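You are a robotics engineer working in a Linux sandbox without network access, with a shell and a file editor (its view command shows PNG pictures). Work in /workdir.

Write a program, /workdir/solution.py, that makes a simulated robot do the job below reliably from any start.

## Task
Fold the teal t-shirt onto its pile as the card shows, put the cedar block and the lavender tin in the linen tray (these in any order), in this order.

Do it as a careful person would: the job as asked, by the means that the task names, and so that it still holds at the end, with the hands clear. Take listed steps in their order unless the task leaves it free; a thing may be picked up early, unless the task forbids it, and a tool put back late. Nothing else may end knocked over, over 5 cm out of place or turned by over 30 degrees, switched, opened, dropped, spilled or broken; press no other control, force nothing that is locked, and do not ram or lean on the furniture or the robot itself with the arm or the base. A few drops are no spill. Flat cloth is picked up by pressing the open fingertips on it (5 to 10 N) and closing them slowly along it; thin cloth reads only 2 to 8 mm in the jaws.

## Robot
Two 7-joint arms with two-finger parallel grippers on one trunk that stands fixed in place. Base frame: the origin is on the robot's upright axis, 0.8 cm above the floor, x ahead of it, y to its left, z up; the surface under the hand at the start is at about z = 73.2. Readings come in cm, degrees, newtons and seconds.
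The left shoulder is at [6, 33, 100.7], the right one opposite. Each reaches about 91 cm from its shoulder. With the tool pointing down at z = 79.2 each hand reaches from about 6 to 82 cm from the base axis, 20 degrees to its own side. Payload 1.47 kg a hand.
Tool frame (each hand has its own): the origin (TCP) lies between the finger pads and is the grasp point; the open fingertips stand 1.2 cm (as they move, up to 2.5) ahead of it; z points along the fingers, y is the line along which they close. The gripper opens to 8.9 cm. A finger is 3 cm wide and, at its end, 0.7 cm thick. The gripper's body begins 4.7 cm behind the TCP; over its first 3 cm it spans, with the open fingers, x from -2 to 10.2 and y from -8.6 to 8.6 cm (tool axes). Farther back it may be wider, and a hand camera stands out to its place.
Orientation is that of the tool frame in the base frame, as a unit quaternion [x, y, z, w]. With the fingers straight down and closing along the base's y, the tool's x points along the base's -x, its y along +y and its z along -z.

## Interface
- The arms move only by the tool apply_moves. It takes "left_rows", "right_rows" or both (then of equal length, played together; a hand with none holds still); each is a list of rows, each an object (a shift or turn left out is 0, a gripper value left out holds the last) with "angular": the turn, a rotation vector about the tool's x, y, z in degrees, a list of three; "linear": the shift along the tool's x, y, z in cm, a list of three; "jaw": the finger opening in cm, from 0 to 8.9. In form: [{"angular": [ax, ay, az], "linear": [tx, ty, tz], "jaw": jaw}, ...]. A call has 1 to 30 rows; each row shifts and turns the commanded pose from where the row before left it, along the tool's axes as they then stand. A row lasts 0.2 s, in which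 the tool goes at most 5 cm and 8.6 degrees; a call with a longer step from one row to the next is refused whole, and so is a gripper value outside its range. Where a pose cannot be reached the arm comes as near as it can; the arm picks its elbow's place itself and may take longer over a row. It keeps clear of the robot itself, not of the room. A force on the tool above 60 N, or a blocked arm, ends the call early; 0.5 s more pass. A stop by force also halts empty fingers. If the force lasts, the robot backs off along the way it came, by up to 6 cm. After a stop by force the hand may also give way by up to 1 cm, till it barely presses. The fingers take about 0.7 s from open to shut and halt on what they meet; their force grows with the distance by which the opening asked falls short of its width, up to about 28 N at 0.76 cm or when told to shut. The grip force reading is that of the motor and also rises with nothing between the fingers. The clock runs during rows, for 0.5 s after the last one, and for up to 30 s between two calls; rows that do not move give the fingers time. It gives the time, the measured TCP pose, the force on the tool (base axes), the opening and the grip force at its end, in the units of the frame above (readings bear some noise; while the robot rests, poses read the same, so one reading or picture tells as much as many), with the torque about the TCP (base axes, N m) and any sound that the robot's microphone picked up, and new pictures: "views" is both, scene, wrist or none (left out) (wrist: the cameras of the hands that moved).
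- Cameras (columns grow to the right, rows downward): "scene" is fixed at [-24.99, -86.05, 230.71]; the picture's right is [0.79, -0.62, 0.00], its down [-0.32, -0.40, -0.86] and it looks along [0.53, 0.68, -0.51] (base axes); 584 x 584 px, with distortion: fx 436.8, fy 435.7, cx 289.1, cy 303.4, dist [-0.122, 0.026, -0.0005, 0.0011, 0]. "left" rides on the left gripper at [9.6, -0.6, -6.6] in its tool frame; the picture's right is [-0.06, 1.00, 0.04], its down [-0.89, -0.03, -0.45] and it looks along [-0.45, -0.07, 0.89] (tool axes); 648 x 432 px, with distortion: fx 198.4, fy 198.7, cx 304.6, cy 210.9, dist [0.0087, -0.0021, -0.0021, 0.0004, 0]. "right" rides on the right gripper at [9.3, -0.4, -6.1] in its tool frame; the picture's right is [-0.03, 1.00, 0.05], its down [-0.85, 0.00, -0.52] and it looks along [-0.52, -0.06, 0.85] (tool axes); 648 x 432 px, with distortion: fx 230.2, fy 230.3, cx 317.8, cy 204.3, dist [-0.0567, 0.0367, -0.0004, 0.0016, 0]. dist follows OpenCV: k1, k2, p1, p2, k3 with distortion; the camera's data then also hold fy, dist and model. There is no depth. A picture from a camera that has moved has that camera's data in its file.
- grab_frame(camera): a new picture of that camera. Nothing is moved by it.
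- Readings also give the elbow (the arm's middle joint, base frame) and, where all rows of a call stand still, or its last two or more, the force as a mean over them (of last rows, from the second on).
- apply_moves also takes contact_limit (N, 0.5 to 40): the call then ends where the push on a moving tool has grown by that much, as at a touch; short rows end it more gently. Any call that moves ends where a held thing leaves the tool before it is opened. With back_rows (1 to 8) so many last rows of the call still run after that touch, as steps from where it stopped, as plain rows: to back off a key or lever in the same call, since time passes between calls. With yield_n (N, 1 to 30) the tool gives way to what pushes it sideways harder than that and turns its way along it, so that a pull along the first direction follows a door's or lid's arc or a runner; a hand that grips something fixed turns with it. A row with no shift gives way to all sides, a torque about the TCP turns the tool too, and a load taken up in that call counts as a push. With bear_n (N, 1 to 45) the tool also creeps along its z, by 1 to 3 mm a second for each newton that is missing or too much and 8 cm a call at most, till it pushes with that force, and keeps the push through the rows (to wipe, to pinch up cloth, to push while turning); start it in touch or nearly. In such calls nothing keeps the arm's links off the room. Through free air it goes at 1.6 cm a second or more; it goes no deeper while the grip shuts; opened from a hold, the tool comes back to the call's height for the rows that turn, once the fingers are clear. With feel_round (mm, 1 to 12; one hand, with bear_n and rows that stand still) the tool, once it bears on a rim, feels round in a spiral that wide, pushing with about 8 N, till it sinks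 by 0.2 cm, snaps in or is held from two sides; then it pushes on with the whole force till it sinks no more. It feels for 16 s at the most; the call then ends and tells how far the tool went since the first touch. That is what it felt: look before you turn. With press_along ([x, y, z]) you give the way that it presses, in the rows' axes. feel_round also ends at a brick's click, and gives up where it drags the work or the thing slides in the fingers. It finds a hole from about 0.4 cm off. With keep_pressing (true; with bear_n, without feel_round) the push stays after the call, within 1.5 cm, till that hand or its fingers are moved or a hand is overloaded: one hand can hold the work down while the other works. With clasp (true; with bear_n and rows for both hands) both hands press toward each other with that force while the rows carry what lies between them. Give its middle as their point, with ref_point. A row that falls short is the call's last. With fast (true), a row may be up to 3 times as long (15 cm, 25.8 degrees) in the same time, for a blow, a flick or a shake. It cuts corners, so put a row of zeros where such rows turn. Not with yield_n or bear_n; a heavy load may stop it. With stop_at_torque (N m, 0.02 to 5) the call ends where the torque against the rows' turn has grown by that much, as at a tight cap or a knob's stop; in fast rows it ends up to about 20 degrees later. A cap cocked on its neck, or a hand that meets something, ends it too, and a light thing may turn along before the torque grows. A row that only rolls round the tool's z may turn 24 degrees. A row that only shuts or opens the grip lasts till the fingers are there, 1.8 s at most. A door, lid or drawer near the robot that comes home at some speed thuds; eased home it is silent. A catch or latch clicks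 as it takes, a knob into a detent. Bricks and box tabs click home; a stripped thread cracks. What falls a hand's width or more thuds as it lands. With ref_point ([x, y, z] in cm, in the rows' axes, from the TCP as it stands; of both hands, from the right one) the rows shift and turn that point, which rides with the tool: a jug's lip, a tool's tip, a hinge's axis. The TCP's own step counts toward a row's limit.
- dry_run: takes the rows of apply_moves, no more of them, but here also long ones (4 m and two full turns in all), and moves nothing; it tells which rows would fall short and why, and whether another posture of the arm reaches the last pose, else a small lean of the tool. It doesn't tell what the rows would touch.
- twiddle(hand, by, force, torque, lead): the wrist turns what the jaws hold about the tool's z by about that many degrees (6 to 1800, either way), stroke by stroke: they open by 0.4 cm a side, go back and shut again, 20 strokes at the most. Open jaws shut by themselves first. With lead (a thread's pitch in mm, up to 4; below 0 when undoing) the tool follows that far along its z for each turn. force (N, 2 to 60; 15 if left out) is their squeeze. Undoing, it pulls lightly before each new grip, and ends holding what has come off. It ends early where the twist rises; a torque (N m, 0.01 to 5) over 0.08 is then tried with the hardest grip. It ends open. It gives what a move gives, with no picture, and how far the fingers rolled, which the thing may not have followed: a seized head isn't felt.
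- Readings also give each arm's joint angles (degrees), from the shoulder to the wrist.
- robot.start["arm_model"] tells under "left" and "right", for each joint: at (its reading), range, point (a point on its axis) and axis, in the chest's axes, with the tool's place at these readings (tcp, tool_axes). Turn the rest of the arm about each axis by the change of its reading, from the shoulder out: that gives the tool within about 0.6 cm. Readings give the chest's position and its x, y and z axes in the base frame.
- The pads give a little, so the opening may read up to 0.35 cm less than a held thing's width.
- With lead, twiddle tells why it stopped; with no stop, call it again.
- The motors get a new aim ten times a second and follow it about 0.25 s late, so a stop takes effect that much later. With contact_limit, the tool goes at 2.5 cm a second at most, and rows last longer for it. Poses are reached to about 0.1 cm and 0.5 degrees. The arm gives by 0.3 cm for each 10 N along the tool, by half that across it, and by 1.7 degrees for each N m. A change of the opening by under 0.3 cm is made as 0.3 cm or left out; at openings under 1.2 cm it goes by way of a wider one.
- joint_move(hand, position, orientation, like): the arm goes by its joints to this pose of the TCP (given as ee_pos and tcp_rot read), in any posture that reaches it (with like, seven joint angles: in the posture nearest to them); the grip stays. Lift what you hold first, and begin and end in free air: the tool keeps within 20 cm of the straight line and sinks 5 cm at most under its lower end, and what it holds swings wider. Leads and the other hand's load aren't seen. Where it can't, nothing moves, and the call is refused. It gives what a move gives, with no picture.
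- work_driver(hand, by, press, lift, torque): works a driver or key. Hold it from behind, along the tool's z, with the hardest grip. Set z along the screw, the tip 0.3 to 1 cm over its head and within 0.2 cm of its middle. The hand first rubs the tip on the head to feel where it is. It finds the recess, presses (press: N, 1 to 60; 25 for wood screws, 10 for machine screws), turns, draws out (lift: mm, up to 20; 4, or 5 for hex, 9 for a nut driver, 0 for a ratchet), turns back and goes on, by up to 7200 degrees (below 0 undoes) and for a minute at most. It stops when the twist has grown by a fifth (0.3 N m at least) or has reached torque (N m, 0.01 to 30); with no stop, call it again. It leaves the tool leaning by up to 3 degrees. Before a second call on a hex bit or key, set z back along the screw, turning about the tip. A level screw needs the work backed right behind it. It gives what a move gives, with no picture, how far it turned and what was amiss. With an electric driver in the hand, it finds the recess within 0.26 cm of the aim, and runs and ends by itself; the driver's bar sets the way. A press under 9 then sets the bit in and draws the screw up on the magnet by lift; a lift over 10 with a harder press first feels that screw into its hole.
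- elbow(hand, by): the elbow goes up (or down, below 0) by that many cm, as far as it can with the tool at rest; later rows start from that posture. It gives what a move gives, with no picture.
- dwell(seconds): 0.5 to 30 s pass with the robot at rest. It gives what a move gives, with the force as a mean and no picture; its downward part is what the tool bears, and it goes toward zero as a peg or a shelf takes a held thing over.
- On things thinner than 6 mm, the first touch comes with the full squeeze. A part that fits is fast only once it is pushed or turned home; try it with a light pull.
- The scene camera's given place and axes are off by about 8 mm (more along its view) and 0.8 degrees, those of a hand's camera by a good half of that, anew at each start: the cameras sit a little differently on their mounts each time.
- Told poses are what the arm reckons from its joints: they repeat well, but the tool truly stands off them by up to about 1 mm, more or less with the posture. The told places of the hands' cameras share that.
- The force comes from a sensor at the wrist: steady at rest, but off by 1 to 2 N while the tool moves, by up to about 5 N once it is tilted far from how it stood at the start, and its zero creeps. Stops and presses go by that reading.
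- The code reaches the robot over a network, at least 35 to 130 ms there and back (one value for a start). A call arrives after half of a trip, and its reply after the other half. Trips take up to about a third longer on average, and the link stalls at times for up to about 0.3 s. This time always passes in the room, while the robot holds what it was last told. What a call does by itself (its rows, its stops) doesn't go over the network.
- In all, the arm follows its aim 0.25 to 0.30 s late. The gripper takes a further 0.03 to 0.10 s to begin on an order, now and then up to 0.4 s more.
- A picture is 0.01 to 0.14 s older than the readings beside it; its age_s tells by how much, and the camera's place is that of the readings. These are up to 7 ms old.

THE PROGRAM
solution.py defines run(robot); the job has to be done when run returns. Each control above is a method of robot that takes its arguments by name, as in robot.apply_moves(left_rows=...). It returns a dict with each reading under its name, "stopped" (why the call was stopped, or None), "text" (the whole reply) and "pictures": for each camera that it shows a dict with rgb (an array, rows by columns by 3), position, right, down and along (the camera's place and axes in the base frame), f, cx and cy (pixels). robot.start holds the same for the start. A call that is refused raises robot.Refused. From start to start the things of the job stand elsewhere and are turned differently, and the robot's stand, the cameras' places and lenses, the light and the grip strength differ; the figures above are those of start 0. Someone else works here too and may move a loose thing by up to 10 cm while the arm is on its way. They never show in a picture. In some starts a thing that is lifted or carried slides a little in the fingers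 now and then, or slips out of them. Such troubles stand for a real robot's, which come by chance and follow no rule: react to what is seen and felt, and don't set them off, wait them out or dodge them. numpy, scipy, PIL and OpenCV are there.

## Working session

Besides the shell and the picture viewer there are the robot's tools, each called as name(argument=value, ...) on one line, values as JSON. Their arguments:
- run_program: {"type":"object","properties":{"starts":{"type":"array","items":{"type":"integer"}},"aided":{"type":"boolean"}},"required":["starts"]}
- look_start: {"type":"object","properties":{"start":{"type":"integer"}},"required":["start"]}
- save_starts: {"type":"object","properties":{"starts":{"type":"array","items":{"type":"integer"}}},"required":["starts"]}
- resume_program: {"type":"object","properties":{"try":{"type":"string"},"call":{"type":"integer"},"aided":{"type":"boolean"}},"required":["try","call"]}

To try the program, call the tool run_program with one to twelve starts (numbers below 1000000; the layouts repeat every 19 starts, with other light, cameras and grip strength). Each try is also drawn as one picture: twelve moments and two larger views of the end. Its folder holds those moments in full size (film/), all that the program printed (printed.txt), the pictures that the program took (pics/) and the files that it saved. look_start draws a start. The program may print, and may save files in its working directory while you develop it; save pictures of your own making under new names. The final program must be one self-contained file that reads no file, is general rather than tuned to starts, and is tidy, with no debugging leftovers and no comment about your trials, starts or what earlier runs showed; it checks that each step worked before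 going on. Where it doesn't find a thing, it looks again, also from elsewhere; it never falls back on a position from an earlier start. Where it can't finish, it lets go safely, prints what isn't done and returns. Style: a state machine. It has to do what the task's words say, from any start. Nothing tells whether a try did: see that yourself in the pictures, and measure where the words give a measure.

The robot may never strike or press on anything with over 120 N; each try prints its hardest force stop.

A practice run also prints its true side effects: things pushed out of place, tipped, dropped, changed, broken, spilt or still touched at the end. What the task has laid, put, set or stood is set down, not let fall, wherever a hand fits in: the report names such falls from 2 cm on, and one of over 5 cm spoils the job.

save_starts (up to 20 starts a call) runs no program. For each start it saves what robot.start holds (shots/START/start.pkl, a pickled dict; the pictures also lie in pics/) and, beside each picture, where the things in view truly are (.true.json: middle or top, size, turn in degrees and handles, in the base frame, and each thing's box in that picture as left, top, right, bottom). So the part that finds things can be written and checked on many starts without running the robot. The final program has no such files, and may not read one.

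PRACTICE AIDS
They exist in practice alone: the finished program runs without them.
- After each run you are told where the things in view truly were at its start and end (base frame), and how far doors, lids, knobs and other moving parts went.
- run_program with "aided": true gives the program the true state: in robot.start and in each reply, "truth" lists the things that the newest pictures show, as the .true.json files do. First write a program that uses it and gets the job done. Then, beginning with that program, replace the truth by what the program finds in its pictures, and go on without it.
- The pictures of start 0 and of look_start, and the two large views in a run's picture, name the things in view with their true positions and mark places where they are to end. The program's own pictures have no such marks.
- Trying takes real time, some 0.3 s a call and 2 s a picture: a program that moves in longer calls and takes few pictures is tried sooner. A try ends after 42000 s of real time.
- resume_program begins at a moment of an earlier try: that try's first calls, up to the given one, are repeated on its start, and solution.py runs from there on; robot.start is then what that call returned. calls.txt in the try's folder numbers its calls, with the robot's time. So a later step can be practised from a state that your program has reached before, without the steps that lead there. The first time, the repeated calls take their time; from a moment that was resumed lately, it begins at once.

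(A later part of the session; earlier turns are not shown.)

```bash
cd /workdir; cat src/e_fold.py; cat src/z_dev.py
```

```text
    # ------------------------------------------------------------ states: getting to know the table

    def survey(self):
        """Calibrates the hands' cameras and finds the table's near edge and its height."""
        for hand in HANDS:
            self.arms.swing(hand, camera_at([54, 25 * SIDE[hand], self.z + 42]))
        shots = []
        for x, y, height, yaw, tilt in (58, 25, 34, -65, 35), (62, 30, 34, 45, 5), (45, 22, 36, 0, 62), (54, 22, 48, 0, 34):
            goals = {hand: camera_at([x, y * SIDE[hand], self.z + height], yaw * SIDE[hand], tilt) for hand in HANDS}
            self.arms.move(Leg(goals), Leg({}, rows=2), views="wrist")
            shots += [(hand, self.arms.reply["pictures"][hand]) for hand in HANDS]
        self.errors = mount_errors(shots)
        self.casts = {hand: colour_cast(picture) for hand, picture in shots[-2:]}
        views = [View(picture, self.errors[hand], self.casts[hand]) for hand, picture in shots[-2:]]
        keep('survey', (shots, views, self.robot.start.get('truth', []) + self.arms.reply.get('truth', [])))  #D
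        edge = find_table_edge(views, self.z)
        patch = Patch(edge, (0, 42), (-40, 50), 4)
        bare = patch.depth(np.all([is_wood(view.top(patch, self.z)) for view in views], axis=0))
        room = np.minimum(bare, 6) - 0.05 * np.linalg.norm(edge.local(patch.places) - [12, 0], axis=-1)
        place = patch.places[np.unravel_index(np.argmax(room), patch.shape)]
        hand = "left" if place[1] > 0 else "right"
        self.arms.move(Leg({OTHER[hand]: self.parked(OTHER[hand])}))
        self.z = self.touch(hand, place, self.z)
        self.work = find_table_edge(views, self.z)
        self.table = Patch(self.work, (-5, 48), (-70, 70), 5)
        return self.find_room

    def find_room(self):
        """Finds the pile in its tray and the small things, and takes the room between them to work in."""
        self.pile = self.seek("pile", lambda view: find_pile(view, self.table, self.z + PILE_HEIGHT, self.work.yaw),
                              self.work.world([14, -36]), self.work.world([(14, -55), (14, -15)]))
        self.look_at_pile()
        for name in FINDERS:
            self.seek_thing(name)
        right = self.work.local(self.tray.frame.world([-15, self.tray.width / 2 + 1]))[1]
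        left = min(self.work.local(thing.frame.origin)[1] for thing in self.things.values()) - 3
        least = right + np.clip((left - right) / 2 + 1, 21, 24)
        middle = np.clip(self.work.local([55, 0])[1], least, np.clip(left - 21, least, right + 31))
        self.work = Frame(self.work.world([0, middle]), self.work.yaw)
        print('z', round(self.z, 2), 'work', self.work.origin, self.work.yaw, 'room', round(right - middle, 1), round(left - middle, 1), 'pile', self.pile.frame.origin, self.pile.frame.yaw, self.pile.size, *[t.frame.origin for t in self.things.values()])  #D
        return self.inspect

    # ------------------------------------------------------------ states: the shirt

    def inspect(self):
        """Sees how the shirt lies and whether the last step worked, and chooses the next one."""
        self.cloth = self.look_at_cloth()
        self.lie = self.face_down = None
        if self.folds:
            frame, (long, wide), filled = self.oblong = self.cloth.oblong(self.oblong.frame.yaw)
            askew = abs(wrap(frame.yaw - self.work.yaw))
            print('oblong', self.oblong.size, round(filled, 2), self.work.local(frame.origin), round(askew))  #D
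            if self.folds == 3 and 16 < long < 22 and 13 < wide < 19 and filled > 0.8:
                return self.stack
            if long > 32.5 and 13 < wide < 18 and filled > 0.82:
                self.folds = 2
                hem = self.work.local(frame.world([-long / 2, 0]))[0]
                return self.fold_hem if askew < 29 and 2 < hem < 7 else self.turn_strip
            self.folds = 0
        if self.is_barred(self.cloth.rim).mean() > 0.7:
            return self.fetch
        if self.cloth.area < 0.45 * SHIRT_AREA:
            return self.untangle
        lie, misfit = fit_lie(self.cloth, folded=False)
        if misfit > 0.9:
            lie, misfit = fit_lie(self.cloth, folded=True)
            if misfit > 0.8:
                print('misfit', round(misfit, 2))  #D
                return self.untangle
        self.lie = lie
        side = np.sign(lie.normal[1])
        crease = -lie.beyond(np.array([(0, 0), NECK]))
        across = abs(wrap(lie.frame.yaw - self.work.yaw + WAY * 90 * side)) < 15 and 3 < crease.min() and crease.max() < 14
        if across or lie.is_bare(NECK) and misfit < 0.4:
            self.face_down = shows_front(self.cloth, lie) == (lie.beyond(NECK) > 0)
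        print('misfit', round(misfit, 2), 'yaw', round(wrap(lie.frame.yaw - self.work.yaw)), 'crease', crease, 'down', self.face_down)  #D
        if across and self.spreads < LEAST: return self.spread  #D
        if across and self.face_down and misfit < 0.4 and np.all(np.abs(crease - CREASES) < [2.5, 1.6]):
            return self.fold_side
        if self.spreads > 3:
            return self.untangle
        if across or lie.beyond(HEM_CORNER[0] * [(1, 1), (1, -1)]).max() < -15:
            return self.spread
        return self.hang_by_cuffs

    def is_barred(self, places):
        """Whether the tray, a small thing or the table's edge is too near these places to pinch there."""
        near = [np.linalg.norm(places - thing.frame.origin, axis=-1) < 5 for thing in self.things.values()]
        return self.in_tray(places, 4) | (self.work.local(places)[..., 0] < 1) | np.any(near, axis=0)

    def is_free(self, point):
        """Whether this point of the outline is on the cloth's rim, with no other layer on or under it."""
        bare = self.lie.is_bare(point) or abs(self.lie.beyond(point)) < 4
        return bare and -6 < self.cloth.depth(self.lie.place(point)) < 2.5

    def untangle(self):
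        """Hangs the shirt from its lowest tip by turns, till two far tips are in the hands, and lays it out."""
        cloth, self.spreads = self.cloth, 0
        holder = "left" if self.work.local(cloth.middle)[1] > 0 else "right"
        rim = cloth.rim[::4]
        merit = cloth.pointedness(rim) - 0.03 * np.maximum(np.linalg.norm(rim - shoulder(holder)[:2], axis=1) - 70, 0)
        cuffs = [self.lie.place(cuff) for cuff in CUFF[0] * [(1, 1), (1, -1)] if self.lie and self.is_free(cuff)]
        for cuff in cuffs:
            merit += np.linalg.norm(rim - cuff, axis=1) < 3
        grip = self.tip_grip(holder, cloth, rim[np.argmax(merit - 5 * self.is_barred(rim))], least=20)
        self.arms.move(Leg({OTHER[holder]: self.parked(OTHER[holder]),
                            holder: Goal(at(grip.place, self.z + 14), grip.axes, 5.0)}))
        self.take({holder: grip}, 5.0)
        self.carry([holder], Leg({holder: self.carried(holder, self.arms.tip(holder) + 9 * UP)}),
                   Leg({holder: self.carried(holder, self.spot(20, self.work.local(grip.place)[1], 38))}))
        for round_ in range(4):
            free, side = OTHER[holder], SIDE[holder]
            self.carry([holder],
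                       Leg({holder: self.carried(holder, self.spot(17, -13 * side, 46)), free: self.parked(free)}),
                       Leg({}, rows=2),
                       Leg({holder: self.carried(holder, self.spot(19, 18 * side, 16))}),
                       Leg({holder: self.carried(holder, self.spot(21, 30 * side, 14))}, step=3.5))
            self.unwind(free)
            views = self.look({free: camera_at(self.spot(11, -6 * side, 34), 15 * side, 36)})
            keep('trail', (views, self.work, self.z, self.arms.reply.get('truth')))  #D
            cloth = Cloth(views, self.table, self.z + 0.5)
            rim = cloth.rim[side * self.work.local(cloth.rim)[:, 1] < 24][::2]
            tip = rim[np.argmax(np.linalg.norm(rim - self.spot(21, 45 * side, 0)[:2], axis=1) + 12 * cloth.pointedness(rim))]
            print('trail', self.work.local(tip), round(length(tip - self.arms.tip(holder)[:2]), 1))  #D
            if not self.pinch({free: self.tip_grip(free, cloth, tip)}):
                self.let_go({free: np.zeros(2)})
                continue
            self.carry(HANDS, Leg({free: Goal(self.arms.tip(free) + 4 * UP)}), Leg(self.both(14, 0, 32, 26)))
            if (cuffs or round_ > 0) and (self.tauten() > 36 or round_ == 3):
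                return self.lay_out
            self.arms.move(Leg({holder: Goal(self.arms.tip(holder) + 0.1 * UP, None, 5.0)}, rows=2))
            holder = free
        raise Hitch("no two far tips were found")

    def tauten(self):
        """Moves the hands apart till the cloth between them is taut, and tells how far apart they are."""
        self.carry(HANDS, Leg(self.both(14, 0, 32, 44)), contact_limit=3)
        print('span', round(length(self.arms.tip("left") - self.arms.tip("right")), 1))  #D
        return length(self.arms.tip("left") - self.arms.tip("right"))

    def hang_by_cuffs(self):
        """Lifts the shirt by both cuffs, so that its body falls straight."""
        corners = CUFF[0] * [(1, 1), (1, -1)]
        if not all(self.is_free(corner) for corner in corners):
            return self.untangle
        tips = [self.cloth.corner(place, unit(place - self.lie.place(corner * [1, 0.9])))
                for corner, place in zip(corners, self.lie.place(corners))]
        grips = {hand: self.tip_grip(hand, self.cloth, tip, 2.2) for hand, tip in zip(HANDS, sorted(tips, key=lambda tip: -tip[1]))}
        legs = [Leg({hand: Goal(at(grip.place - 2 * grip.out, self.z + 5), None, 0.0) for hand, grip in grips.items()}),
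                Leg(self.both(14, 0, 32, 32))]
        if any(self.is_barred(grip.place) for grip in grips.values()) or not self.arms.can_move(*self.approach(grips), *legs):
            return self.untangle
        self.take(grips, 4.0)
        self.carry(HANDS, *legs)
        self.tauten()
        return self.lay_out

    def lay_out(self):
        """Draws the shirt that hangs between the hands over the table's edge."""
        span = length(self.arms.tip("left") - self.arms.tip("right")) - 2.5
        self.carry(HANDS, Leg(self.both(-OUT_BACK, 1, 32, span)), Leg({}), Leg(self.both(-OUT_BACK, 1, OUT_LOW, span), rows=2),
                   Leg(self.both(31, 4, 1.2, span), step=3.5))
        self.let_go({hand: SIDE[hand] * self.work.left for hand in HANDS}, sweep=0)
        return self.inspect

    def side_spots(self, side):
        """Where to pinch the cuff and the hem's corner on this side of the shirt, each with the way to the edge."""
        spots = []
        for (corner, normal), held in ((CUFF, CUFF_HOLD), (HEM_CORNER, HEM_HOLD)):
            rim, *near = self.lie.place(np.array([corner, corner + 0.1 * normal, corner + [0, 0.1],
                                                  corner + 0.1 * (held - corner)]) * [1, side])
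            pointing, out, inward = (np.array(near) - rim) * 10
            spots.append((self.cloth.corner(rim, pointing) + inward, out))
        return spots

    def side_holds(self):
        """The ways to hold a free side of the shirt, best first: the hand on the cuff, the spots, and if it turns over."""
        holds = []
        for side in 1, -1:
            if all(self.is_free(mark[0] * [1, side]) for mark in (CUFF, HEM_CORNER)):
                for cuff_hand in HANDS:
                    spots = dict(zip((cuff_hand, OTHER[cuff_hand]), self.side_spots(side)))
                    places = np.array([spots[hand][0] for hand in HANDS])
                    askew = abs(wrap(bearing(places[0] - places[1]) - 90 - self.work.yaw))
                    flips = side == WAY * SIDE[cuff_hand]
                    slack = abs(length(CUFF_HOLD - HEM_HOLD) - length(places[0] - places[1]))
                    cost = askew + 100 * (self.face_down == flips) + 40 * (SIDE[cuff_hand] * self.work.origin[1] > 0) + 15 * slack
                    if askew < 98: print('  hold', side, cuff_hand, 'slack', round(slack, 1), 'barred', self.is_barred(places).any())  #D
                    cost -= 1000 * ((side, cuff_hand) == FORCE)  #D
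                    if askew < 98 and slack < 9 and not self.is_barred(places).any():
                        holds.append((cost, cuff_hand, spots, flips))
        return [hold[1:] for hold in sorted(holds, key=lambda hold: hold[0])]

    def pair_axes(self, spots, tilt, skew):
        """Grips for both hands at these spots; where they are one behind the other, the nearer hand tilts away."""
        grips = {}
        for hand, (place, out) in spots.items():
            behind = unit(spots[OTHER[hand]][0] - place)[0] > 0.7
            grips[hand] = Grip(place, grip_axes(hand, at(place, self.z), bearing(out), tilt * behind, skew), out)
        return grips

    def laying(self, grips, cuff_hand, flips):
        """The legs that hang the shirt from one side, draw it flat toward the robot and fold that side in."""
        collar = SIDE[cuff_hand]
        across = grips["left"].place - grips["right"].place
        yaw = wrap(bearing(across) - 90 - self.work.yaw)
        short = max(length(CUFF_HOLD - HEM_HOLD) - length(across) - 1.5, 0)
        middle = self.work.local((grips["left"].place + grips["right"].place + self.cloth.middle) / 3)
        tracks, flat, folded = {}, {}, {}
        for hand, grip in grips.items():
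            (along, wide), loop, travel = (CUFF_HOLD, CUFF_LOOP, CUFF_TRAVEL) if hand == cuff_hand else (HEM_HOLD + [short, 0], HEM_LOOP, HEM_TRAVEL)
            wide -= flips * loop
            ahead, left = self.work.local(self.laid.frame.world([along, -WAY * collar * wide]))
            start = wrap(bearing(grip.axes[:, 1]) + 90 - self.work.yaw)
            final = np.sign(start - yaw) * (90 - SKEW)
            drop, lift = wide + CUFF[0][1], 3.0 * (hand != cuff_hand)

            def goal(local, height, share=1.0):
                axes = aim(self.work.yaw + start + (final - start) * share, 20 * (final * SIDE[hand] < 0))
                return within_reach(hand, Goal(self.spot(*local, height), blend(grip.axes, axes, share), 0.0), EASY_STRETCH)

            def turning(centre, height, share):
                return goal(centre + SIDE[hand] * (12 - short / 2) * heading(90 + yaw * (1 - share)), height, share)

            tracks[hand] = [Goal(at(grip.place, self.z + 4), None, 0.0), turning(middle, drop - 16, 0.2)]
            if WAY < 0:
                tracks[hand] += [turning(np.array([22, -4 * collar]), drop + lift, 0.7),
                                 goal((HANG_AHEAD, left), drop + lift + 5), goal((HANG_AHEAD, left), drop + lift + 4)]
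                for touching, place, slope in ((3, HANG_AHEAD, 84), (14, HANG_AHEAD - 13, 68), (26, NEAR_FOLD + 6, 45)):
                    run, rise = (drop - touching) * heading(slope)
                    tracks[hand].append(goal((place - run, left), rise))
                tracks[hand].append(goal((ahead, left), 0.8))
                flat[hand] = Grip(self.work.world([ahead, left]), tracks[hand][-1].axes, None)
                folded[hand] = flat[hand]._replace(place=self.work.world([ahead + travel - flips * FLIP_TRAVEL, left]))
            else:
                cuff, end = hand == cuff_hand, ahead - travel + flips * FLIP_TRAVEL
                tracks[hand] += [turning(np.array([8, -4 * collar]), drop + lift, 0.7), goal((-8, left), drop + lift + 2),
                                 goal((-8, left), drop + lift + 1), goal((-6, left), drop - SINK),
                                 goal((wide - 5, left), DRAG_HIGH + 4 * cuff),
                                 goal((ahead - 1 - 2.5 * cuff, left), 4.5 + 5 * cuff),
                                 goal(((ahead + end) / 2, left), 3.5 + 5.5 * cuff),
                                 goal((0.15 * ahead + 0.85 * end, left), 2.5 + 4 * cuff), goal((end, left), 1.0)]
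        legs = [Leg(dict(zip(tracks, goals)), rows=2, step=4 if WAY < 0 or index < 6 else DRAG_STEP) for index, goals in enumerate(zip(*tracks.values()))]
        return legs + [Leg({})] + self.arc(flat, folded, 1.0) if WAY < 0 else legs[:8] + [Leg({})] + legs[8:]

    def spread(self):
        """Lifts the shirt by one side, spreads it across the table and folds that side in."""
        def choices():
            for cuff_hand, spots, flips in self.side_holds():
                collar = SIDE[cuff_hand]
                hem = self.work.world([NEAR_FOLD + HALF_WIDTH if WAY < 0 else CENTRE, -collar * 17.5])
                self.laid = Lie((*hem, self.work.yaw + 90 * collar, -WAY * 90 * collar, HALF_WIDTH))
                for tilt, skew in POSTURES:
                    grips = self.pair_axes(spots, tilt, skew)
                    legs = self.laying(grips, cuff_hand, flips)
                    if self.arms.can_move(*self.approach(grips), *legs):
                        print('spread', cuff_hand, 'flips', flips, 'askew', round(wrap(bearing(grips['left'].place - grips['right'].place) - 90 - self.work.yaw)), tilt, skew)  #D
                        yield grips, legs

        grips, legs = next(choices(), (None, None))
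        if not grips:
            return self.untangle
        self.spreads += 1
        self.take(grips, 3.5)
        self.carry(HANDS, *legs[:5 + (WAY > 0)])
        self.carry(HANDS, *legs[5 + (WAY > 0):])
        self.let_go(dict.fromkeys(HANDS, -WAY * self.work.ahead))
        return self.inspect

    def fold_side(self):
        """Folds the other side with its sleeve in, as far from the first crease as the pile is wide."""
        shirt = self.lie.frame
        side = -WAY * int(np.sign(shirt.left @ self.work.ahead))
        out = side * shirt.left
        middle = shirt.world([(2, 0), (28, 0)])
        done = np.array([self.cloth.edge(place, -out) for place in middle])
        places = dict(zip(HANDS[::WAY * side], (place for place, _ in self.side_spots(side))))
        half = CREASES[:, None] * out
        crease = 0.6 * (done + half) + 0.4 * middle + half + SLACK * out
        grips = self.pair_axes({hand: (place, out) for hand, place in places.items()}, 0, SKEW)
        ends = self.pair_axes({hand: (mirrored(place, crease) + FAR_SHORT * out, -out) for hand, place in places.items()}, 0, SKEW)
        self.take(grips, 3.5)
        self.folds, self.oblong = 2, Oblong(shirt, None, None)
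        self.carry(HANDS, *self.arc(grips, ends, FAR_REST))
        self.snap()  #D
        self.let_go(dict.fromkeys(HANDS, -out), FAR_SWEEP)
        self.snap()  #D
        return self.inspect

    def turn_strip(self):
        """Presses one hand on the collar and one on the hem, and slides the shirt round till its hem is nearest."""
        frame, (long, _), _ = self.oblong
        collar = 1 if wrap(frame.yaw - self.work.yaw) > 0 else -1
        angle = wrap(self.work.yaw / 2 + LEFT_ASKEW * collar - frame.yaw)
        hem = frame.world([-long / 2, 0])
        shift = self.work.world([HEM_AHEAD, np.clip(self.work.local([50, -HEM_ASIDE * collar])[1], -9, 9)]) - hem
        roles = dict(zip(HANDS[::collar], zip((long - 2.8, 4.5), TURN_JAWS)))

        def leg(share, height):
            strip = Frame(hem + share * shift, frame.yaw + share * angle)
            return Leg({hand: Goal(at(strip.world([along, 0]), self.z + height),
                                   aim(strip.yaw + 0.15 * angle * (1 - share) - TURN_SKEW * SIDE[hand], TURN_TILT), jaw)
                        for hand, (along, jaw) in roles.items()}, step=2.5 if height < 1 else 4.8)

        self.arms.move(leg(0, 7), leg(0, 0.7))
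        self.oblong = Oblong(Frame(hem, frame.yaw + 0.8 * angle), None, None)
        self.arms.move(Leg({}, rows=3), *[leg(share, 0.7) for share in np.linspace(0, 1, 23)[1:]],
                       bear_n=3, press_along=(aim(0, TURN_TILT).T @ -UP).tolist())
        self.arms.move(leg(1, 6))
        return self.inspect

    def fold_hem(self):
        """Draws the shirt nearer by the corners of its hem and lays the hem on the collar."""
        cloth, (frame, (long, _), _) = self.cloth, self.oblong
        strip = Frame(frame.world([-long / 2, 0]), frame.yaw)
        grips, drawn, ends = {}, {}, {}
        sides = np.array([[strip.local(cloth.edge(strip.world([along, 0]), side * strip.left))[1] for side in (1, -1)]
                          for along in (3, long - 5)])
        drift = (sides[1] - sides[0]).mean() + HEM_DRIFT * np.sign(wrap(strip.yaw - self.work.yaw / 2))
        for (hand, side), edge in zip(SIDE.items(), sides[0]):
            wide = edge - HEM_INSET * side
            place = cloth.edge(strip.world([5, wide]), -strip.ahead) + HEM_BITE * strip.ahead
            axes = aim(0.6 * wrap(strip.yaw) + 85 * side, -HEM_TILT)
            along = long + HEM_OVER - strip.local(place)[0] - PULL
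            grips[hand] = Grip(place, axes, -strip.ahead)
            drawn[hand] = Grip(place - PULL * strip.ahead, axes, -strip.ahead)
            ends[hand] = Grip(strip.world([along, wide + HEM_WIDEN * side + drift]), axes, strip.ahead)
        self.take(grips, HEM_BITE + 1.7)
        self.folds = 3
        self.carry(HANDS, Leg({hand: Goal(at(grip.place - strip.ahead, self.z + 1.2)) for hand, grip in grips.items()}),
                   Leg({hand: Goal(at(grip.place, self.z + 1.2)) for hand, grip in drawn.items()}, step=2.5), Leg({}),
                   *self.arc(drawn, ends, 2.0))
        self.let_go(dict.fromkeys(HANDS, strip.ahead))
        return self.inspect

    def stack(self):
        """Takes the folded shirt by its crease, turns it face up and lays it on the pile."""
        self.look_at_pile()
        packet, pile, hand = self.oblong.frame, self.pile.frame, "right"
        out = -packet.ahead
        place = self.cloth.edge(packet.origin, out) - CREASE_BITE * out
        hang = FOLDED_LENGTH - HELD_LENGTH
        collar, crease = FOLDED_LENGTH / 2, FOLDED_LENGTH / 2 - hang
        swing = pile.yaw - bearing(out)

        def choices():
            for roll in (LAY_ROLL, LAY_ROLL - 15, LAY_ROLL - 30):
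                for yaw in sorted((wrap(pile.yaw + 90), wrap(pile.yaw - 90)), key=lambda yaw: abs(yaw) + abs(wrap(yaw - swing))):
                    def over(ahead, height, lean, jaw=None):
                        axes = leaning(aim(yaw, 0), pile.yaw, lean)
                        return Leg({hand: Goal(at(pile.world([ahead, 0]), self.pile.top + height), axes, jaw)},
                                   rows=3 if jaw else 1, step=2.5, ramp=True)

                    upright = aim(yaw - swing, 0)
                    grip = Grip(place, leaning(upright, packet.yaw, EDGE_LEAN), out)
                    legs = [Leg({hand: Goal(at(place - out, self.z + 6), upright, 0.0)}, step=2.5),
                            Leg({hand: Goal(at(place - 6 * out, self.z + hang + 2))}, step=2.5),
                            Leg({hand: Goal(at((2 * place + pile.origin) / 3, self.pile.top + hang + 4),
                                            aim((yaw + wrap(yaw - swing)) / 2, 0))}),
                            over(collar + LAY_DRAG, hang + 4, 0), over(collar + LAY_DRAG, hang, 10),
                            over(crease + 5 + LAY_DRAG, hang - 4, 25),
                            over(crease + 1 + LAY_DRAG / 2, 4, roll), over(crease, LAY_REST, roll)]
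                    away = [over(crease - 1, LAY_REST + 0.8, roll, 3.5), over(crease - 5.5, 2.8, roll), over(crease - 5, 10, 15)]
                    if self.arms.can_move(*self.approach({hand: grip}), *legs, *away):
                        print('stack', roll, round(yaw))  #D
                        yield grip, legs, away

        self.arms.move(Leg({hand: Goal(at(place, self.z + 16), aim(0, 0))}))
        grip, legs, away = first(choices(), "the arm finds no way onto the pile")
        self.take({hand: grip}, (CREASE_BITE + 1.8) / np.cos(np.radians(EDGE_LEAN)))
        self.carry([hand], *legs)
        self.arms.move(*away)
        self.smoothed = False
        return self.check_stack

    def check_stack(self):
        """Sees whether the shirt lies on the pile, square and of the right size."""
        pile = self.pile.frame
        view = self.look_down(pile.origin, 34)
        self.cloth = Cloth([view], Patch.around(pile.origin, 30, 8), self.pile.top + 1.5)
        frame, size, filled = self.cloth.oblong(pile.yaw)
        rim = pile.local(self.cloth.rim)
        overhang = np.array([rim.max(axis=0), -rim.min(axis=0)]) - FOLDED_SIZE / 2
        self.report(view)  #D
        if (np.abs(overhang).max() > 1.9 or np.abs(size - FOLDED_SIZE).max() > 1.9 or filled < 0.82
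                or abs(wrap(frame.yaw - pile.yaw)) > 9):
            return self.fetch
        return self.take_stock if self.smoothed else self.smooth

    def smooth(self):
        """Pats the shirt on the pile flat."""
        pile, hand = self.pile.frame, "right"

        def over(ahead, left, height, step=4.8):
            return Leg({hand: Goal(at(pile.world([ahead, left]), self.pile.top + height), aim(pile.yaw, 0), PAT_JAW)}, step=step)

        for ahead, left in PATS:
            self.arms.move(over(ahead, left, 5), over(ahead, left, 2.5))
            self.arms.move(over(ahead, left, 0.2, 0.4), contact_limit=PAT_FORCE)
            self.arms.move(over(ahead, left, 5))
        self.smoothed = True
        return self.check_stack

    def fetch(self):
        """Takes the shirt by feel, where it lies on something else, and trails it out in the free room."""
        cloth, self.folds, self.spreads = self.cloth, 0, 0
        places = cloth.points[::9]
        on_pile = np.all(np.abs(self.pile.frame.local(places)) < self.pile.size / 2 - 3, axis=1)
        merit = np.minimum(cloth.depth(places), 4) + 3 * (on_pile | ~self.is_barred(places)) - 0.05 * places[:, 0]
        place = places[np.argmax(merit)]
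        hand = "left" if self.work.local(place)[1] > 0 else "right"
        grip = Grip(place, reaching(hand, at(place, self.z), outward(hand, place)), None)
        self.arms.move(Leg({OTHER[hand]: self.parked(OTHER[hand]), hand: Goal(at(place, self.z + 20), grip.axes, 5.0)}),
                       Leg({hand: Goal(at(place, self.z + 9))}))
        self.arms.move(Leg({hand: Goal(at(place, self.z))}, step=0.4), contact_limit=3)
        self.squeeze({hand: grip}, 5.0)
        self.carry([hand], Leg({hand: Goal(at(place, self.z + 20))}, step=2), Leg({hand: self.carried(hand, at(place, self.z + 44))}))
        self.trail(hand, -SIDE[hand])
        return self.inspect



R_, L_ = (-1, 'right'), (1, 'left')
RUN = int(os.path.basename(os.getcwd())[:3]) if START >= 0 else 0
G1, G2, G3 = dict(WAY=-1, OUT_BACK=-2, OUT_LOW=25), dict(), dict(SINK=13, DRAG_HIGH=12, DRAG_STEP=4)
VAR = {0: G1, 3: G1, 7: G1, 17: G1, 1: G2, 4: G2, 5: G2, 9: G2, 18: G2, 2: G3, 6: G3, 11: G3}.get(START, {}); LEAST = 2
RESUME = '/workdir/runs/017_start30/k110_job.pkl'
LIMIT = 290
class Dev(Job):
    def truth(self):
        for t in self.robot.dry_run(left_rows=[{}]).get('truth', []):
            if 'teal' in t['name']:
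                print('  TRUE top', round(t['top_z'] - self.z, 1))
                self.true = t
    def look_at_cloth(self):
        cloth = Job.look_at_cloth(self); self.truth()
        return cloth
    def snap(self):
        keep('snap', ([self.view(h) for h in HANDS], self.work, self.z, [self.arms.tip(h) for h in HANDS]))
    def report(self, view):
        keep('final', ([view], self.work, self.pile.top + 1.2, None))
        cloth = self.cloth
        rim = self.pile.frame.local(cloth.rim); ob = cloth.oblong(self.pile.frame.yaw)
        print('on pile', rim.min(axis=0), rim.max(axis=0), ob.size, round(ob.filled, 2), 'yaw', round(wrap(ob.frame.yaw - self.pile.frame.yaw))); self.true = None; self.truth()
        if self.true: print('  corners', self.pile.frame.local(np.array(self.true['corners'])).round(1).tolist(), 'neck', self.pile.frame.local(self.true['neck']))
        if self.smoothed:
            keep('pair', ([self.look({'right': camera_at(at(self.pile.frame.world([0, l]), self.z + 28), self.pile.frame.yaw)})[0] for l in (-5, 5)], self.pile, self.true))
            keep('side', self.look({"right": camera_at(at(self.pile.frame.world([-2, 22]), self.z + 17), self.pile.frame.yaw - 80, 75), 'left': self.parked('left')}, ['right']))

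def run(robot):
    import traceback, __main__
    globals().update(VAR); print('VAR', VAR)
    j = Dev(robot); state = anchor = j.survey; n = 0
    try:
        if robot.start['time_s'] > 1:
            for k, v in list(globals().items()):
                if isinstance(v, type): setattr(__main__, k, v)
            vars(j).update(pickle.load(open(RESUME, 'rb'))); j.table = Patch(j.work, (-5, 48), (-70, 70), 5); state = j.inspect
        while state and state != j.take_stock and n < 80 and j.arms.reply['time_s'] < LIMIT + 150 * (anchor == j.take_stock or state in (j.smooth, j.check_stack)):
            print('STATE', state.__name__, 't', j.arms.reply['time_s']); n += 1
            if state in (j.find_room, j.inspect, j.take_stock): anchor = state
            if state != j.inspect and START >= 0 and j.tray: keep_ = KEPT[0]; KEPT[0] = 99 + n; keep('job', {k: v for k, v in vars(j).items() if k not in ('robot', 'arms', 'cloth', 'table')}); KEPT[0] = keep_
            try:
                state = state()
            except Hitch as e:
                print('HITCH', e); state = anchor
                try: j.recover()
                except Hitch as e: print('HITCH2', e)
    except Exception as e:
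        print('CRASH', traceback.format_exc(-3))
    print(' ' * 2500)
```

```bash
cd /workdir; cat src/b_eyes.py
```

```text
# ---------------------------------------------------------------- pictures

class Patch:
    """A rectangle of a frame, seen from above as an image whose top is ahead."""

    def __init__(self, frame, ahead, left, scale):
        self.frame, self.scale = frame, scale
        self.corner = np.array([ahead[1], left[1]], float)
        self.shape = (int((ahead[1] - ahead[0]) * scale), int((left[1] - left[0]) * scale))
        self.places = self.world(np.stack(np.meshgrid(np.arange(self.shape[1]), np.arange(self.shape[0])), -1))

    @classmethod
    def around(cls, place, radius, scale, yaw=0):
        return cls(Frame(place, yaw), (-radius, radius), (-radius, radius), scale)

    def world(self, pixels):
        return self.frame.world(self.corner - np.asarray(pixels, float)[..., ::-1] / self.scale)

    def pixels(self, world):
        return ((self.corner - self.frame.local(world)) * self.scale)[..., ::-1]

    def sample(self, image, world):
        pixels = self.pixels(world)
        values = ndimage.map_coordinates(np.asarray(image, np.float32), pixels.reshape(-1, 2).T[::-1], order=1)
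        return values.reshape(pixels.shape[:-1])

    def blobs(self, mask, least):
        """The connected parts of a mask of at least this area, largest first."""
        count, labels, stats, _ = cv2.connectedComponentsWithStats(mask.astype(np.uint8))
        order = sorted(range(1, count), key=lambda index: -stats[index, cv2.CC_STAT_AREA])
        return [labels == index for index in order if stats[index, cv2.CC_STAT_AREA] >= least * self.scale ** 2]

    def outline(self, mask):
        contours, _ = cv2.findContours(mask.astype(np.uint8), cv2.RETR_EXTERNAL, cv2.CHAIN_APPROX_NONE)
        return self.world(max(contours, key=cv2.contourArea)[:, 0])

    def depth(self, mask):
        """How far inside the mask each pixel lies; below zero outside it."""
        inside, outside = (cv2.distanceTransform(part.astype(np.uint8), cv2.DIST_L2, 5) for part in (mask, ~mask))
        return np.where(mask, inside - 0.5, 0.5 - outside) / self.scale


class View:
    """A picture with its camera's place, set right by the error (shift, turn) of that camera's mount."""

    def __init__(self, picture, error=np.zeros(6), white=np.ones(3)):
        told = np.array([picture["right"], picture["down"], picture["along"]], float).T
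        self.position = np.array(picture["position"], float) + told @ error[:3]
        self.axes = told @ Rotation.from_rotvec(error[3:], degrees=True).as_matrix()
        self.focal = np.array([picture["f"], picture.get("fy", picture["f"])], float)
        self.centre = np.array([picture["cx"], picture["cy"]], float)
        self.distortion = np.array(picture.get("dist", np.zeros(5)), float)
        self.rgb, self.white = np.asarray(picture["rgb"], np.uint8), white

    def project(self, points):
        local = (points - self.position) @ self.axes
        x, y = (local[..., axis] / np.maximum(local[..., 2], 1e-3) for axis in (0, 1))
        k1, k2, p1, p2, k3 = self.distortion
        r2 = x * x + y * y
        gain = 1 + r2 * (k1 + r2 * (k2 + r2 * k3))
        pixels = np.stack([x * gain + 2 * p1 * x * y + p2 * (r2 + 2 * x * x),
                           y * gain + p1 * (r2 + 2 * y * y) + 2 * p2 * x * y], -1) * self.focal + self.centre
        pixels[(r2 > 9) | (1 + r2 * (3 * k1 + r2 * (5 * k2 + 7 * r2 * k3)) < 0.1)] = -1e4
        return pixels

    def rays(self, pixels):
        """The directions of these pixels in the camera's own axes."""
        lens = np.array([[self.focal[0], 0, self.centre[0]], [0, self.focal[1], self.centre[1]], [0, 0, 1]])
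        flat = cv2.undistortPointsIter(np.array(pixels, float).reshape(-1, 1, 2), lens, self.distortion,
                                       None, None, (3, 40, 1e-6)).reshape(-1, 2)
        rays = np.column_stack([flat, np.ones(len(flat))])
        return rays / np.linalg.norm(rays, axis=1, keepdims=True)

    def top(self, patch, z):
        """The patch at this height in true colours; black where the picture does not show it."""
        pixels = self.project(np.dstack([patch.places, np.full(patch.shape, z)])).astype(np.float32)
        image = cv2.remap(self.rgb, pixels, None, cv2.INTER_CUBIC, borderMode=cv2.BORDER_REPLICATE)
        seen = np.all((pixels >= 0) & (pixels <= np.array(self.rgb.shape[1::-1]) - 1), axis=-1)
        levels = np.arange(256.0)[:, None, None]
        balance = levels / self.white ** (1 - (levels / 255) ** 10)      # what is overexposed stays so
        return cv2.LUT(image, balance.astype(np.float32)) * seen[..., None]


def colour_cast(picture):
    """A camera's colour cast, from the grey floor in the lower half of a picture."""
    rgb = cv2.blur(np.asarray(picture["rgb"], np.uint8), (7, 7))
    floor = rgb[len(rgb) // 2:].reshape(-1, 3).astype(float)
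    floor = floor[(floor.min(axis=1) > 50) & (floor.max(axis=1) < 245)]
    return np.median(floor / floor.mean(axis=1, keepdims=True), axis=0) if len(floor) else np.ones(3)


def mount_errors(shots):
    """The errors of the cameras' mounts at which the rays to the same spots in several pictures meet."""
    sift = cv2.SIFT_create(1500, contrastThreshold=0.015, enable_precise_upscale=True)
    features = []
    for _, picture in shots:
        view = View(picture)
        spots, marks = sift.detectAndCompute(cv2.cvtColor(view.rgb, cv2.COLOR_RGB2GRAY), None)
        features.append((view.rays([spot.pt for spot in spots]), marks))
    pairs = np.array([(i, j, *features[i][0][best.queryIdx], *features[j][0][best.trainIdx])
                      for i in range(len(shots)) for j in range(i)
                      for best, second in cv2.BFMatcher().knnMatch(features[i][1], features[j][1], 2)
                      if best.distance < 0.8 * second.distance])
    first, second = pairs[:, :2].astype(int).T

    def meeting(errors):
        """By how many pixels the rays of each pair miss each other, and how far off and how high they meet."""
        views = [View(picture, errors.reshape(2, 6)[HANDS.index(hand)]) for hand, picture in shots]
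        axes, origins = np.array([view.axes for view in views]), np.array([view.position for view in views])
        one = np.einsum("nij,nj->ni", axes[first], pairs[:, 2:5])
        two = np.einsum("nij,nj->ni", axes[second], pairs[:, 5:8])
        base, normal = origins[second] - origins[first], np.cross(one, two)
        miss = (base * normal).sum(1) / np.sqrt((np.cross(base, one) ** 2 + np.cross(base, two) ** 2).sum(1))
        distance = (np.cross(base, two) * normal).sum(1) / ((normal ** 2).sum(1) + 1e-9)
        return 230 * miss, distance, origins[first, 2] + one[:, 2] * distance

    errors = np.zeros(12)
    for limit, scale in ((12, 2), (1.5, 0.3)):
        miss, distance, height = meeting(errors)
        sound = (np.abs(miss) < limit) & (distance > 15) & (height > -15)
        weight = np.where(height[sound] > ROUGH_TABLE_Z - 10, 1.0, 0.3)
        errors = least_squares(lambda trial: np.concatenate([meeting(trial)[0][sound] * weight, 0.8 * trial]),
                               errors, loss="soft_l1", f_scale=scale, max_nfev=15).x
    return dict(zip(HANDS, errors.reshape(2, 6)))


# ---------------------------------------------------------------- finding things

def coloured(image, hue, spread, saturation):
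    hsv = cv2.cvtColor(cv2.GaussianBlur(image, (0, 0), 1.0), cv2.COLOR_RGB2HSV)
    return (np.abs(wrap(hsv[..., 0] - hue)) < spread) & (hsv[..., 1] > saturation) & (hsv[..., 2] > 25)


def is_teal(image):
    return coloured(image, 178, 37, 0.22)


def is_wood(image):
    return coloured(image, 45, 45, 0.13) & (image[..., 0] > 90)


def is_pink(image):
    return coloured(image, 345, 35, 0.09)


def box_of(points):
    """The frame (long side ahead) and the size of the least rectangle round these points."""
    centre, size, yaw = cv2.minAreaRect(np.asarray(points, np.float32))
    return Frame(centre, yaw if size[0] >= size[1] else yaw + 90), np.sort(size)[::-1]


def strongest_step(patch, image, origin, yaw, offsets, half_length, enough=np.inf):
    """Among lines across this heading, the offset and size of the image's greatest rise, or its first great enough."""
    grid = np.stack(np.meshgrid(offsets, np.linspace(-half_length, half_length, 40), indexing="ij"), -1)
    frame = Frame(origin, yaw)
    rise = patch.sample(image, frame.world(grid + [0.25, 0])) - patch.sample(image, frame.world(grid - [0.25, 0]))
    steps = np.sort(rise, axis=1)[:, 6:-6].mean(axis=1)
    if steps.max() > enough:
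        steps = steps[offsets < offsets[np.argmax(steps > enough)] + 0.7]
    return float(offsets[np.argmax(steps)]), float(steps.max())


def find_table_edge(views, z):
    """A frame on the table's near edge that heads across the table."""
    patch = Patch(Frame((0, 0), 0), (25, 75), (-40, 40), 4)
    tops = [view.top(patch, z) for view in views]
    warmth = cv2.GaussianBlur(sum((top[..., 0] - top[..., 2]) / (top[..., 0] + 30) for top in tops), (0, 0), 1.5)
    yaw, (offset, _) = max(((yaw, strongest_step(patch, warmth, (0, 0), yaw, np.arange(35, 65, 0.25), 28))
                            for yaw in np.arange(-20, 20.1, 0.5)), key=lambda found: found[1][1])
    return Frame(offset * heading(yaw), yaw)


Pile = namedtuple("Pile", "frame size top")       # the frame heads toward the collar
Tray = namedtuple("Tray", "frame width")          # the frame is at the far wall and heads out of the tray
Thing = namedtuple("Thing", "frame size")         # the frame heads along the long side


def find_pile(view, patch, top, yaw):
    """The pile whose top is at this height; its collar is at the end that shows seams."""
    image = view.top(patch, top - 0.7)
    blobs = patch.blobs(ndimage.binary_opening(ndimage.binary_fill_holes(is_pink(image)), iterations=2), 150)
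    blobs = [blob for blob in blobs if box_of(patch.outline(blob))[1][0] < 24]
    if not blobs:
        return None
    mask = ndimage.binary_fill_holes(blobs[0])
    points = patch.places[mask][::7]
    middle = points.mean(axis=0)
    frame = max((Frame(middle, yaw + off) for off in np.arange(-30, 30.1, 0.5)),
                key=lambda trial: patch.sample(mask, trial.world(trial.local(points) * [1, -1])).sum())
    outline = frame.local(patch.outline(mask))
    frame = Frame(frame.world((outline.min(axis=0) + outline.max(axis=0)) / 2), frame.yaw)
    grey = cv2.GaussianBlur(image.mean(axis=2), (0, 0), 1.5)
    end = np.stack(np.meshgrid(np.arange(1.5, 6.5, 0.2), np.arange(-2.5, 2.6, 0.5)), -1)
    seams = [np.abs(np.diff(patch.sample(grey, frame.world(way * end)).mean(axis=0), 2)).sum() for way in (1, -1)]
    return Pile(Frame(frame.origin, frame.yaw + 180 * (seams[1] > 1.5 * seams[0])), np.ptp(outline, axis=0), top)


def find_tray(view, z, pile):
    """The tray round the pile, by the step from its shaded inner walls to its bright rim."""
    ahead = wrap(pile.frame.yaw, 180)
    floor = pile.frame.origin + 9 * heading(ahead)
    patch = Patch.around(floor, 22, 8)
    brightness = np.log(view.top(patch, z + 2.2)[..., 1] + 20)

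    def walls(yaw, ways):
        return np.array([strongest_step(patch, brightness, floor, yaw + way, np.arange(8, 17, 0.1), 8, 0.08)
                         for way in ways]).T

    yaw = max(ahead + np.arange(-10, 10.1, 0.5), key=lambda trial: walls(trial, (90, -90))[1].sum())
    (far, left, right), steps = walls(yaw, (0, 90, -90))
    if steps.min() < 0.04:
        return None
    return Tray(Frame(Frame(floor, yaw).world([far, (left - right) / 2]), yaw), left + right)


def find_tin(view, patch, z, allowed):
    """The tin is a small compact patch of lavender, or of white where the light glares on its lid."""
    top = view.top(patch, z + 1.4)
    red, green, blue = cv2.split(cv2.GaussianBlur(top, (0, 0), 1.0))
    lavender = coloured(top, 275, 35, 0.15)
    for mask in lavender | (blue > 0.96 * green) & (red > 0.93 * green) & (red > 130), lavender:
        for blob in patch.blobs(ndimage.binary_opening(ndimage.binary_fill_holes(mask & allowed), iterations=2), 8):
            centre, radius = cv2.minEnclosingCircle(patch.outline(blob).astype(np.float32))
            ring = centre + (radius + 1) * np.array([heading(angle) for angle in range(0, 360, 10)])
            compact = blob.sum() > 1.7 * (radius * patch.scale) ** 2
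            if 1.8 < radius < 4.2 and compact and patch.sample(blue < 0.93 * red, ring).mean() > 0.65:
                return Thing(Frame(centre, 0), np.full(2, 2 * radius))
    return None


def find_block(view, patch, z, allowed):
    """The block is the sharp-edged oblong that is redder than the wood round it."""
    top = view.top(patch, z + 1.4)
    smooth = cv2.GaussianBlur(top, (0, 0), 0.12 * patch.scale) + 10
    redness = np.log(smooth[..., 0] / smooth[..., 1]) - 0.3 * np.log(smooth[..., 1])
    warm = coloured(top, 25, 45, 0.1) & allowed
    if not warm.any():
        return None
    found, best = None, 0.03
    for level in np.median(redness[warm]) + np.arange(0.03, 0.5, 0.025):
        mask = ndimage.binary_opening((redness > level) & warm, iterations=max(1, int(0.3 * patch.scale)))
        for blob in patch.blobs(mask, 8):
            frame, size = box_of(patch.outline(blob))
            filled = ndimage.binary_fill_holes(blob).sum() / patch.scale ** 2 / np.prod(size + 1 / patch.scale)
            if 4.5 < size[0] < 8.5 and 1.6 < size[1] < 5.2 and filled > 0.75:
                depth = patch.depth(blob)
                inner, outer = (depth > 0) & (depth < 0.5), (depth < 0) & (depth > -0.5)
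                score = (np.median(redness[inner]) - np.percentile(redness[outer], 70)) * filled ** 3
                if score > best and warm[outer].mean() > 0.6:
                    found, best = Thing(frame, size), score
    return found
```

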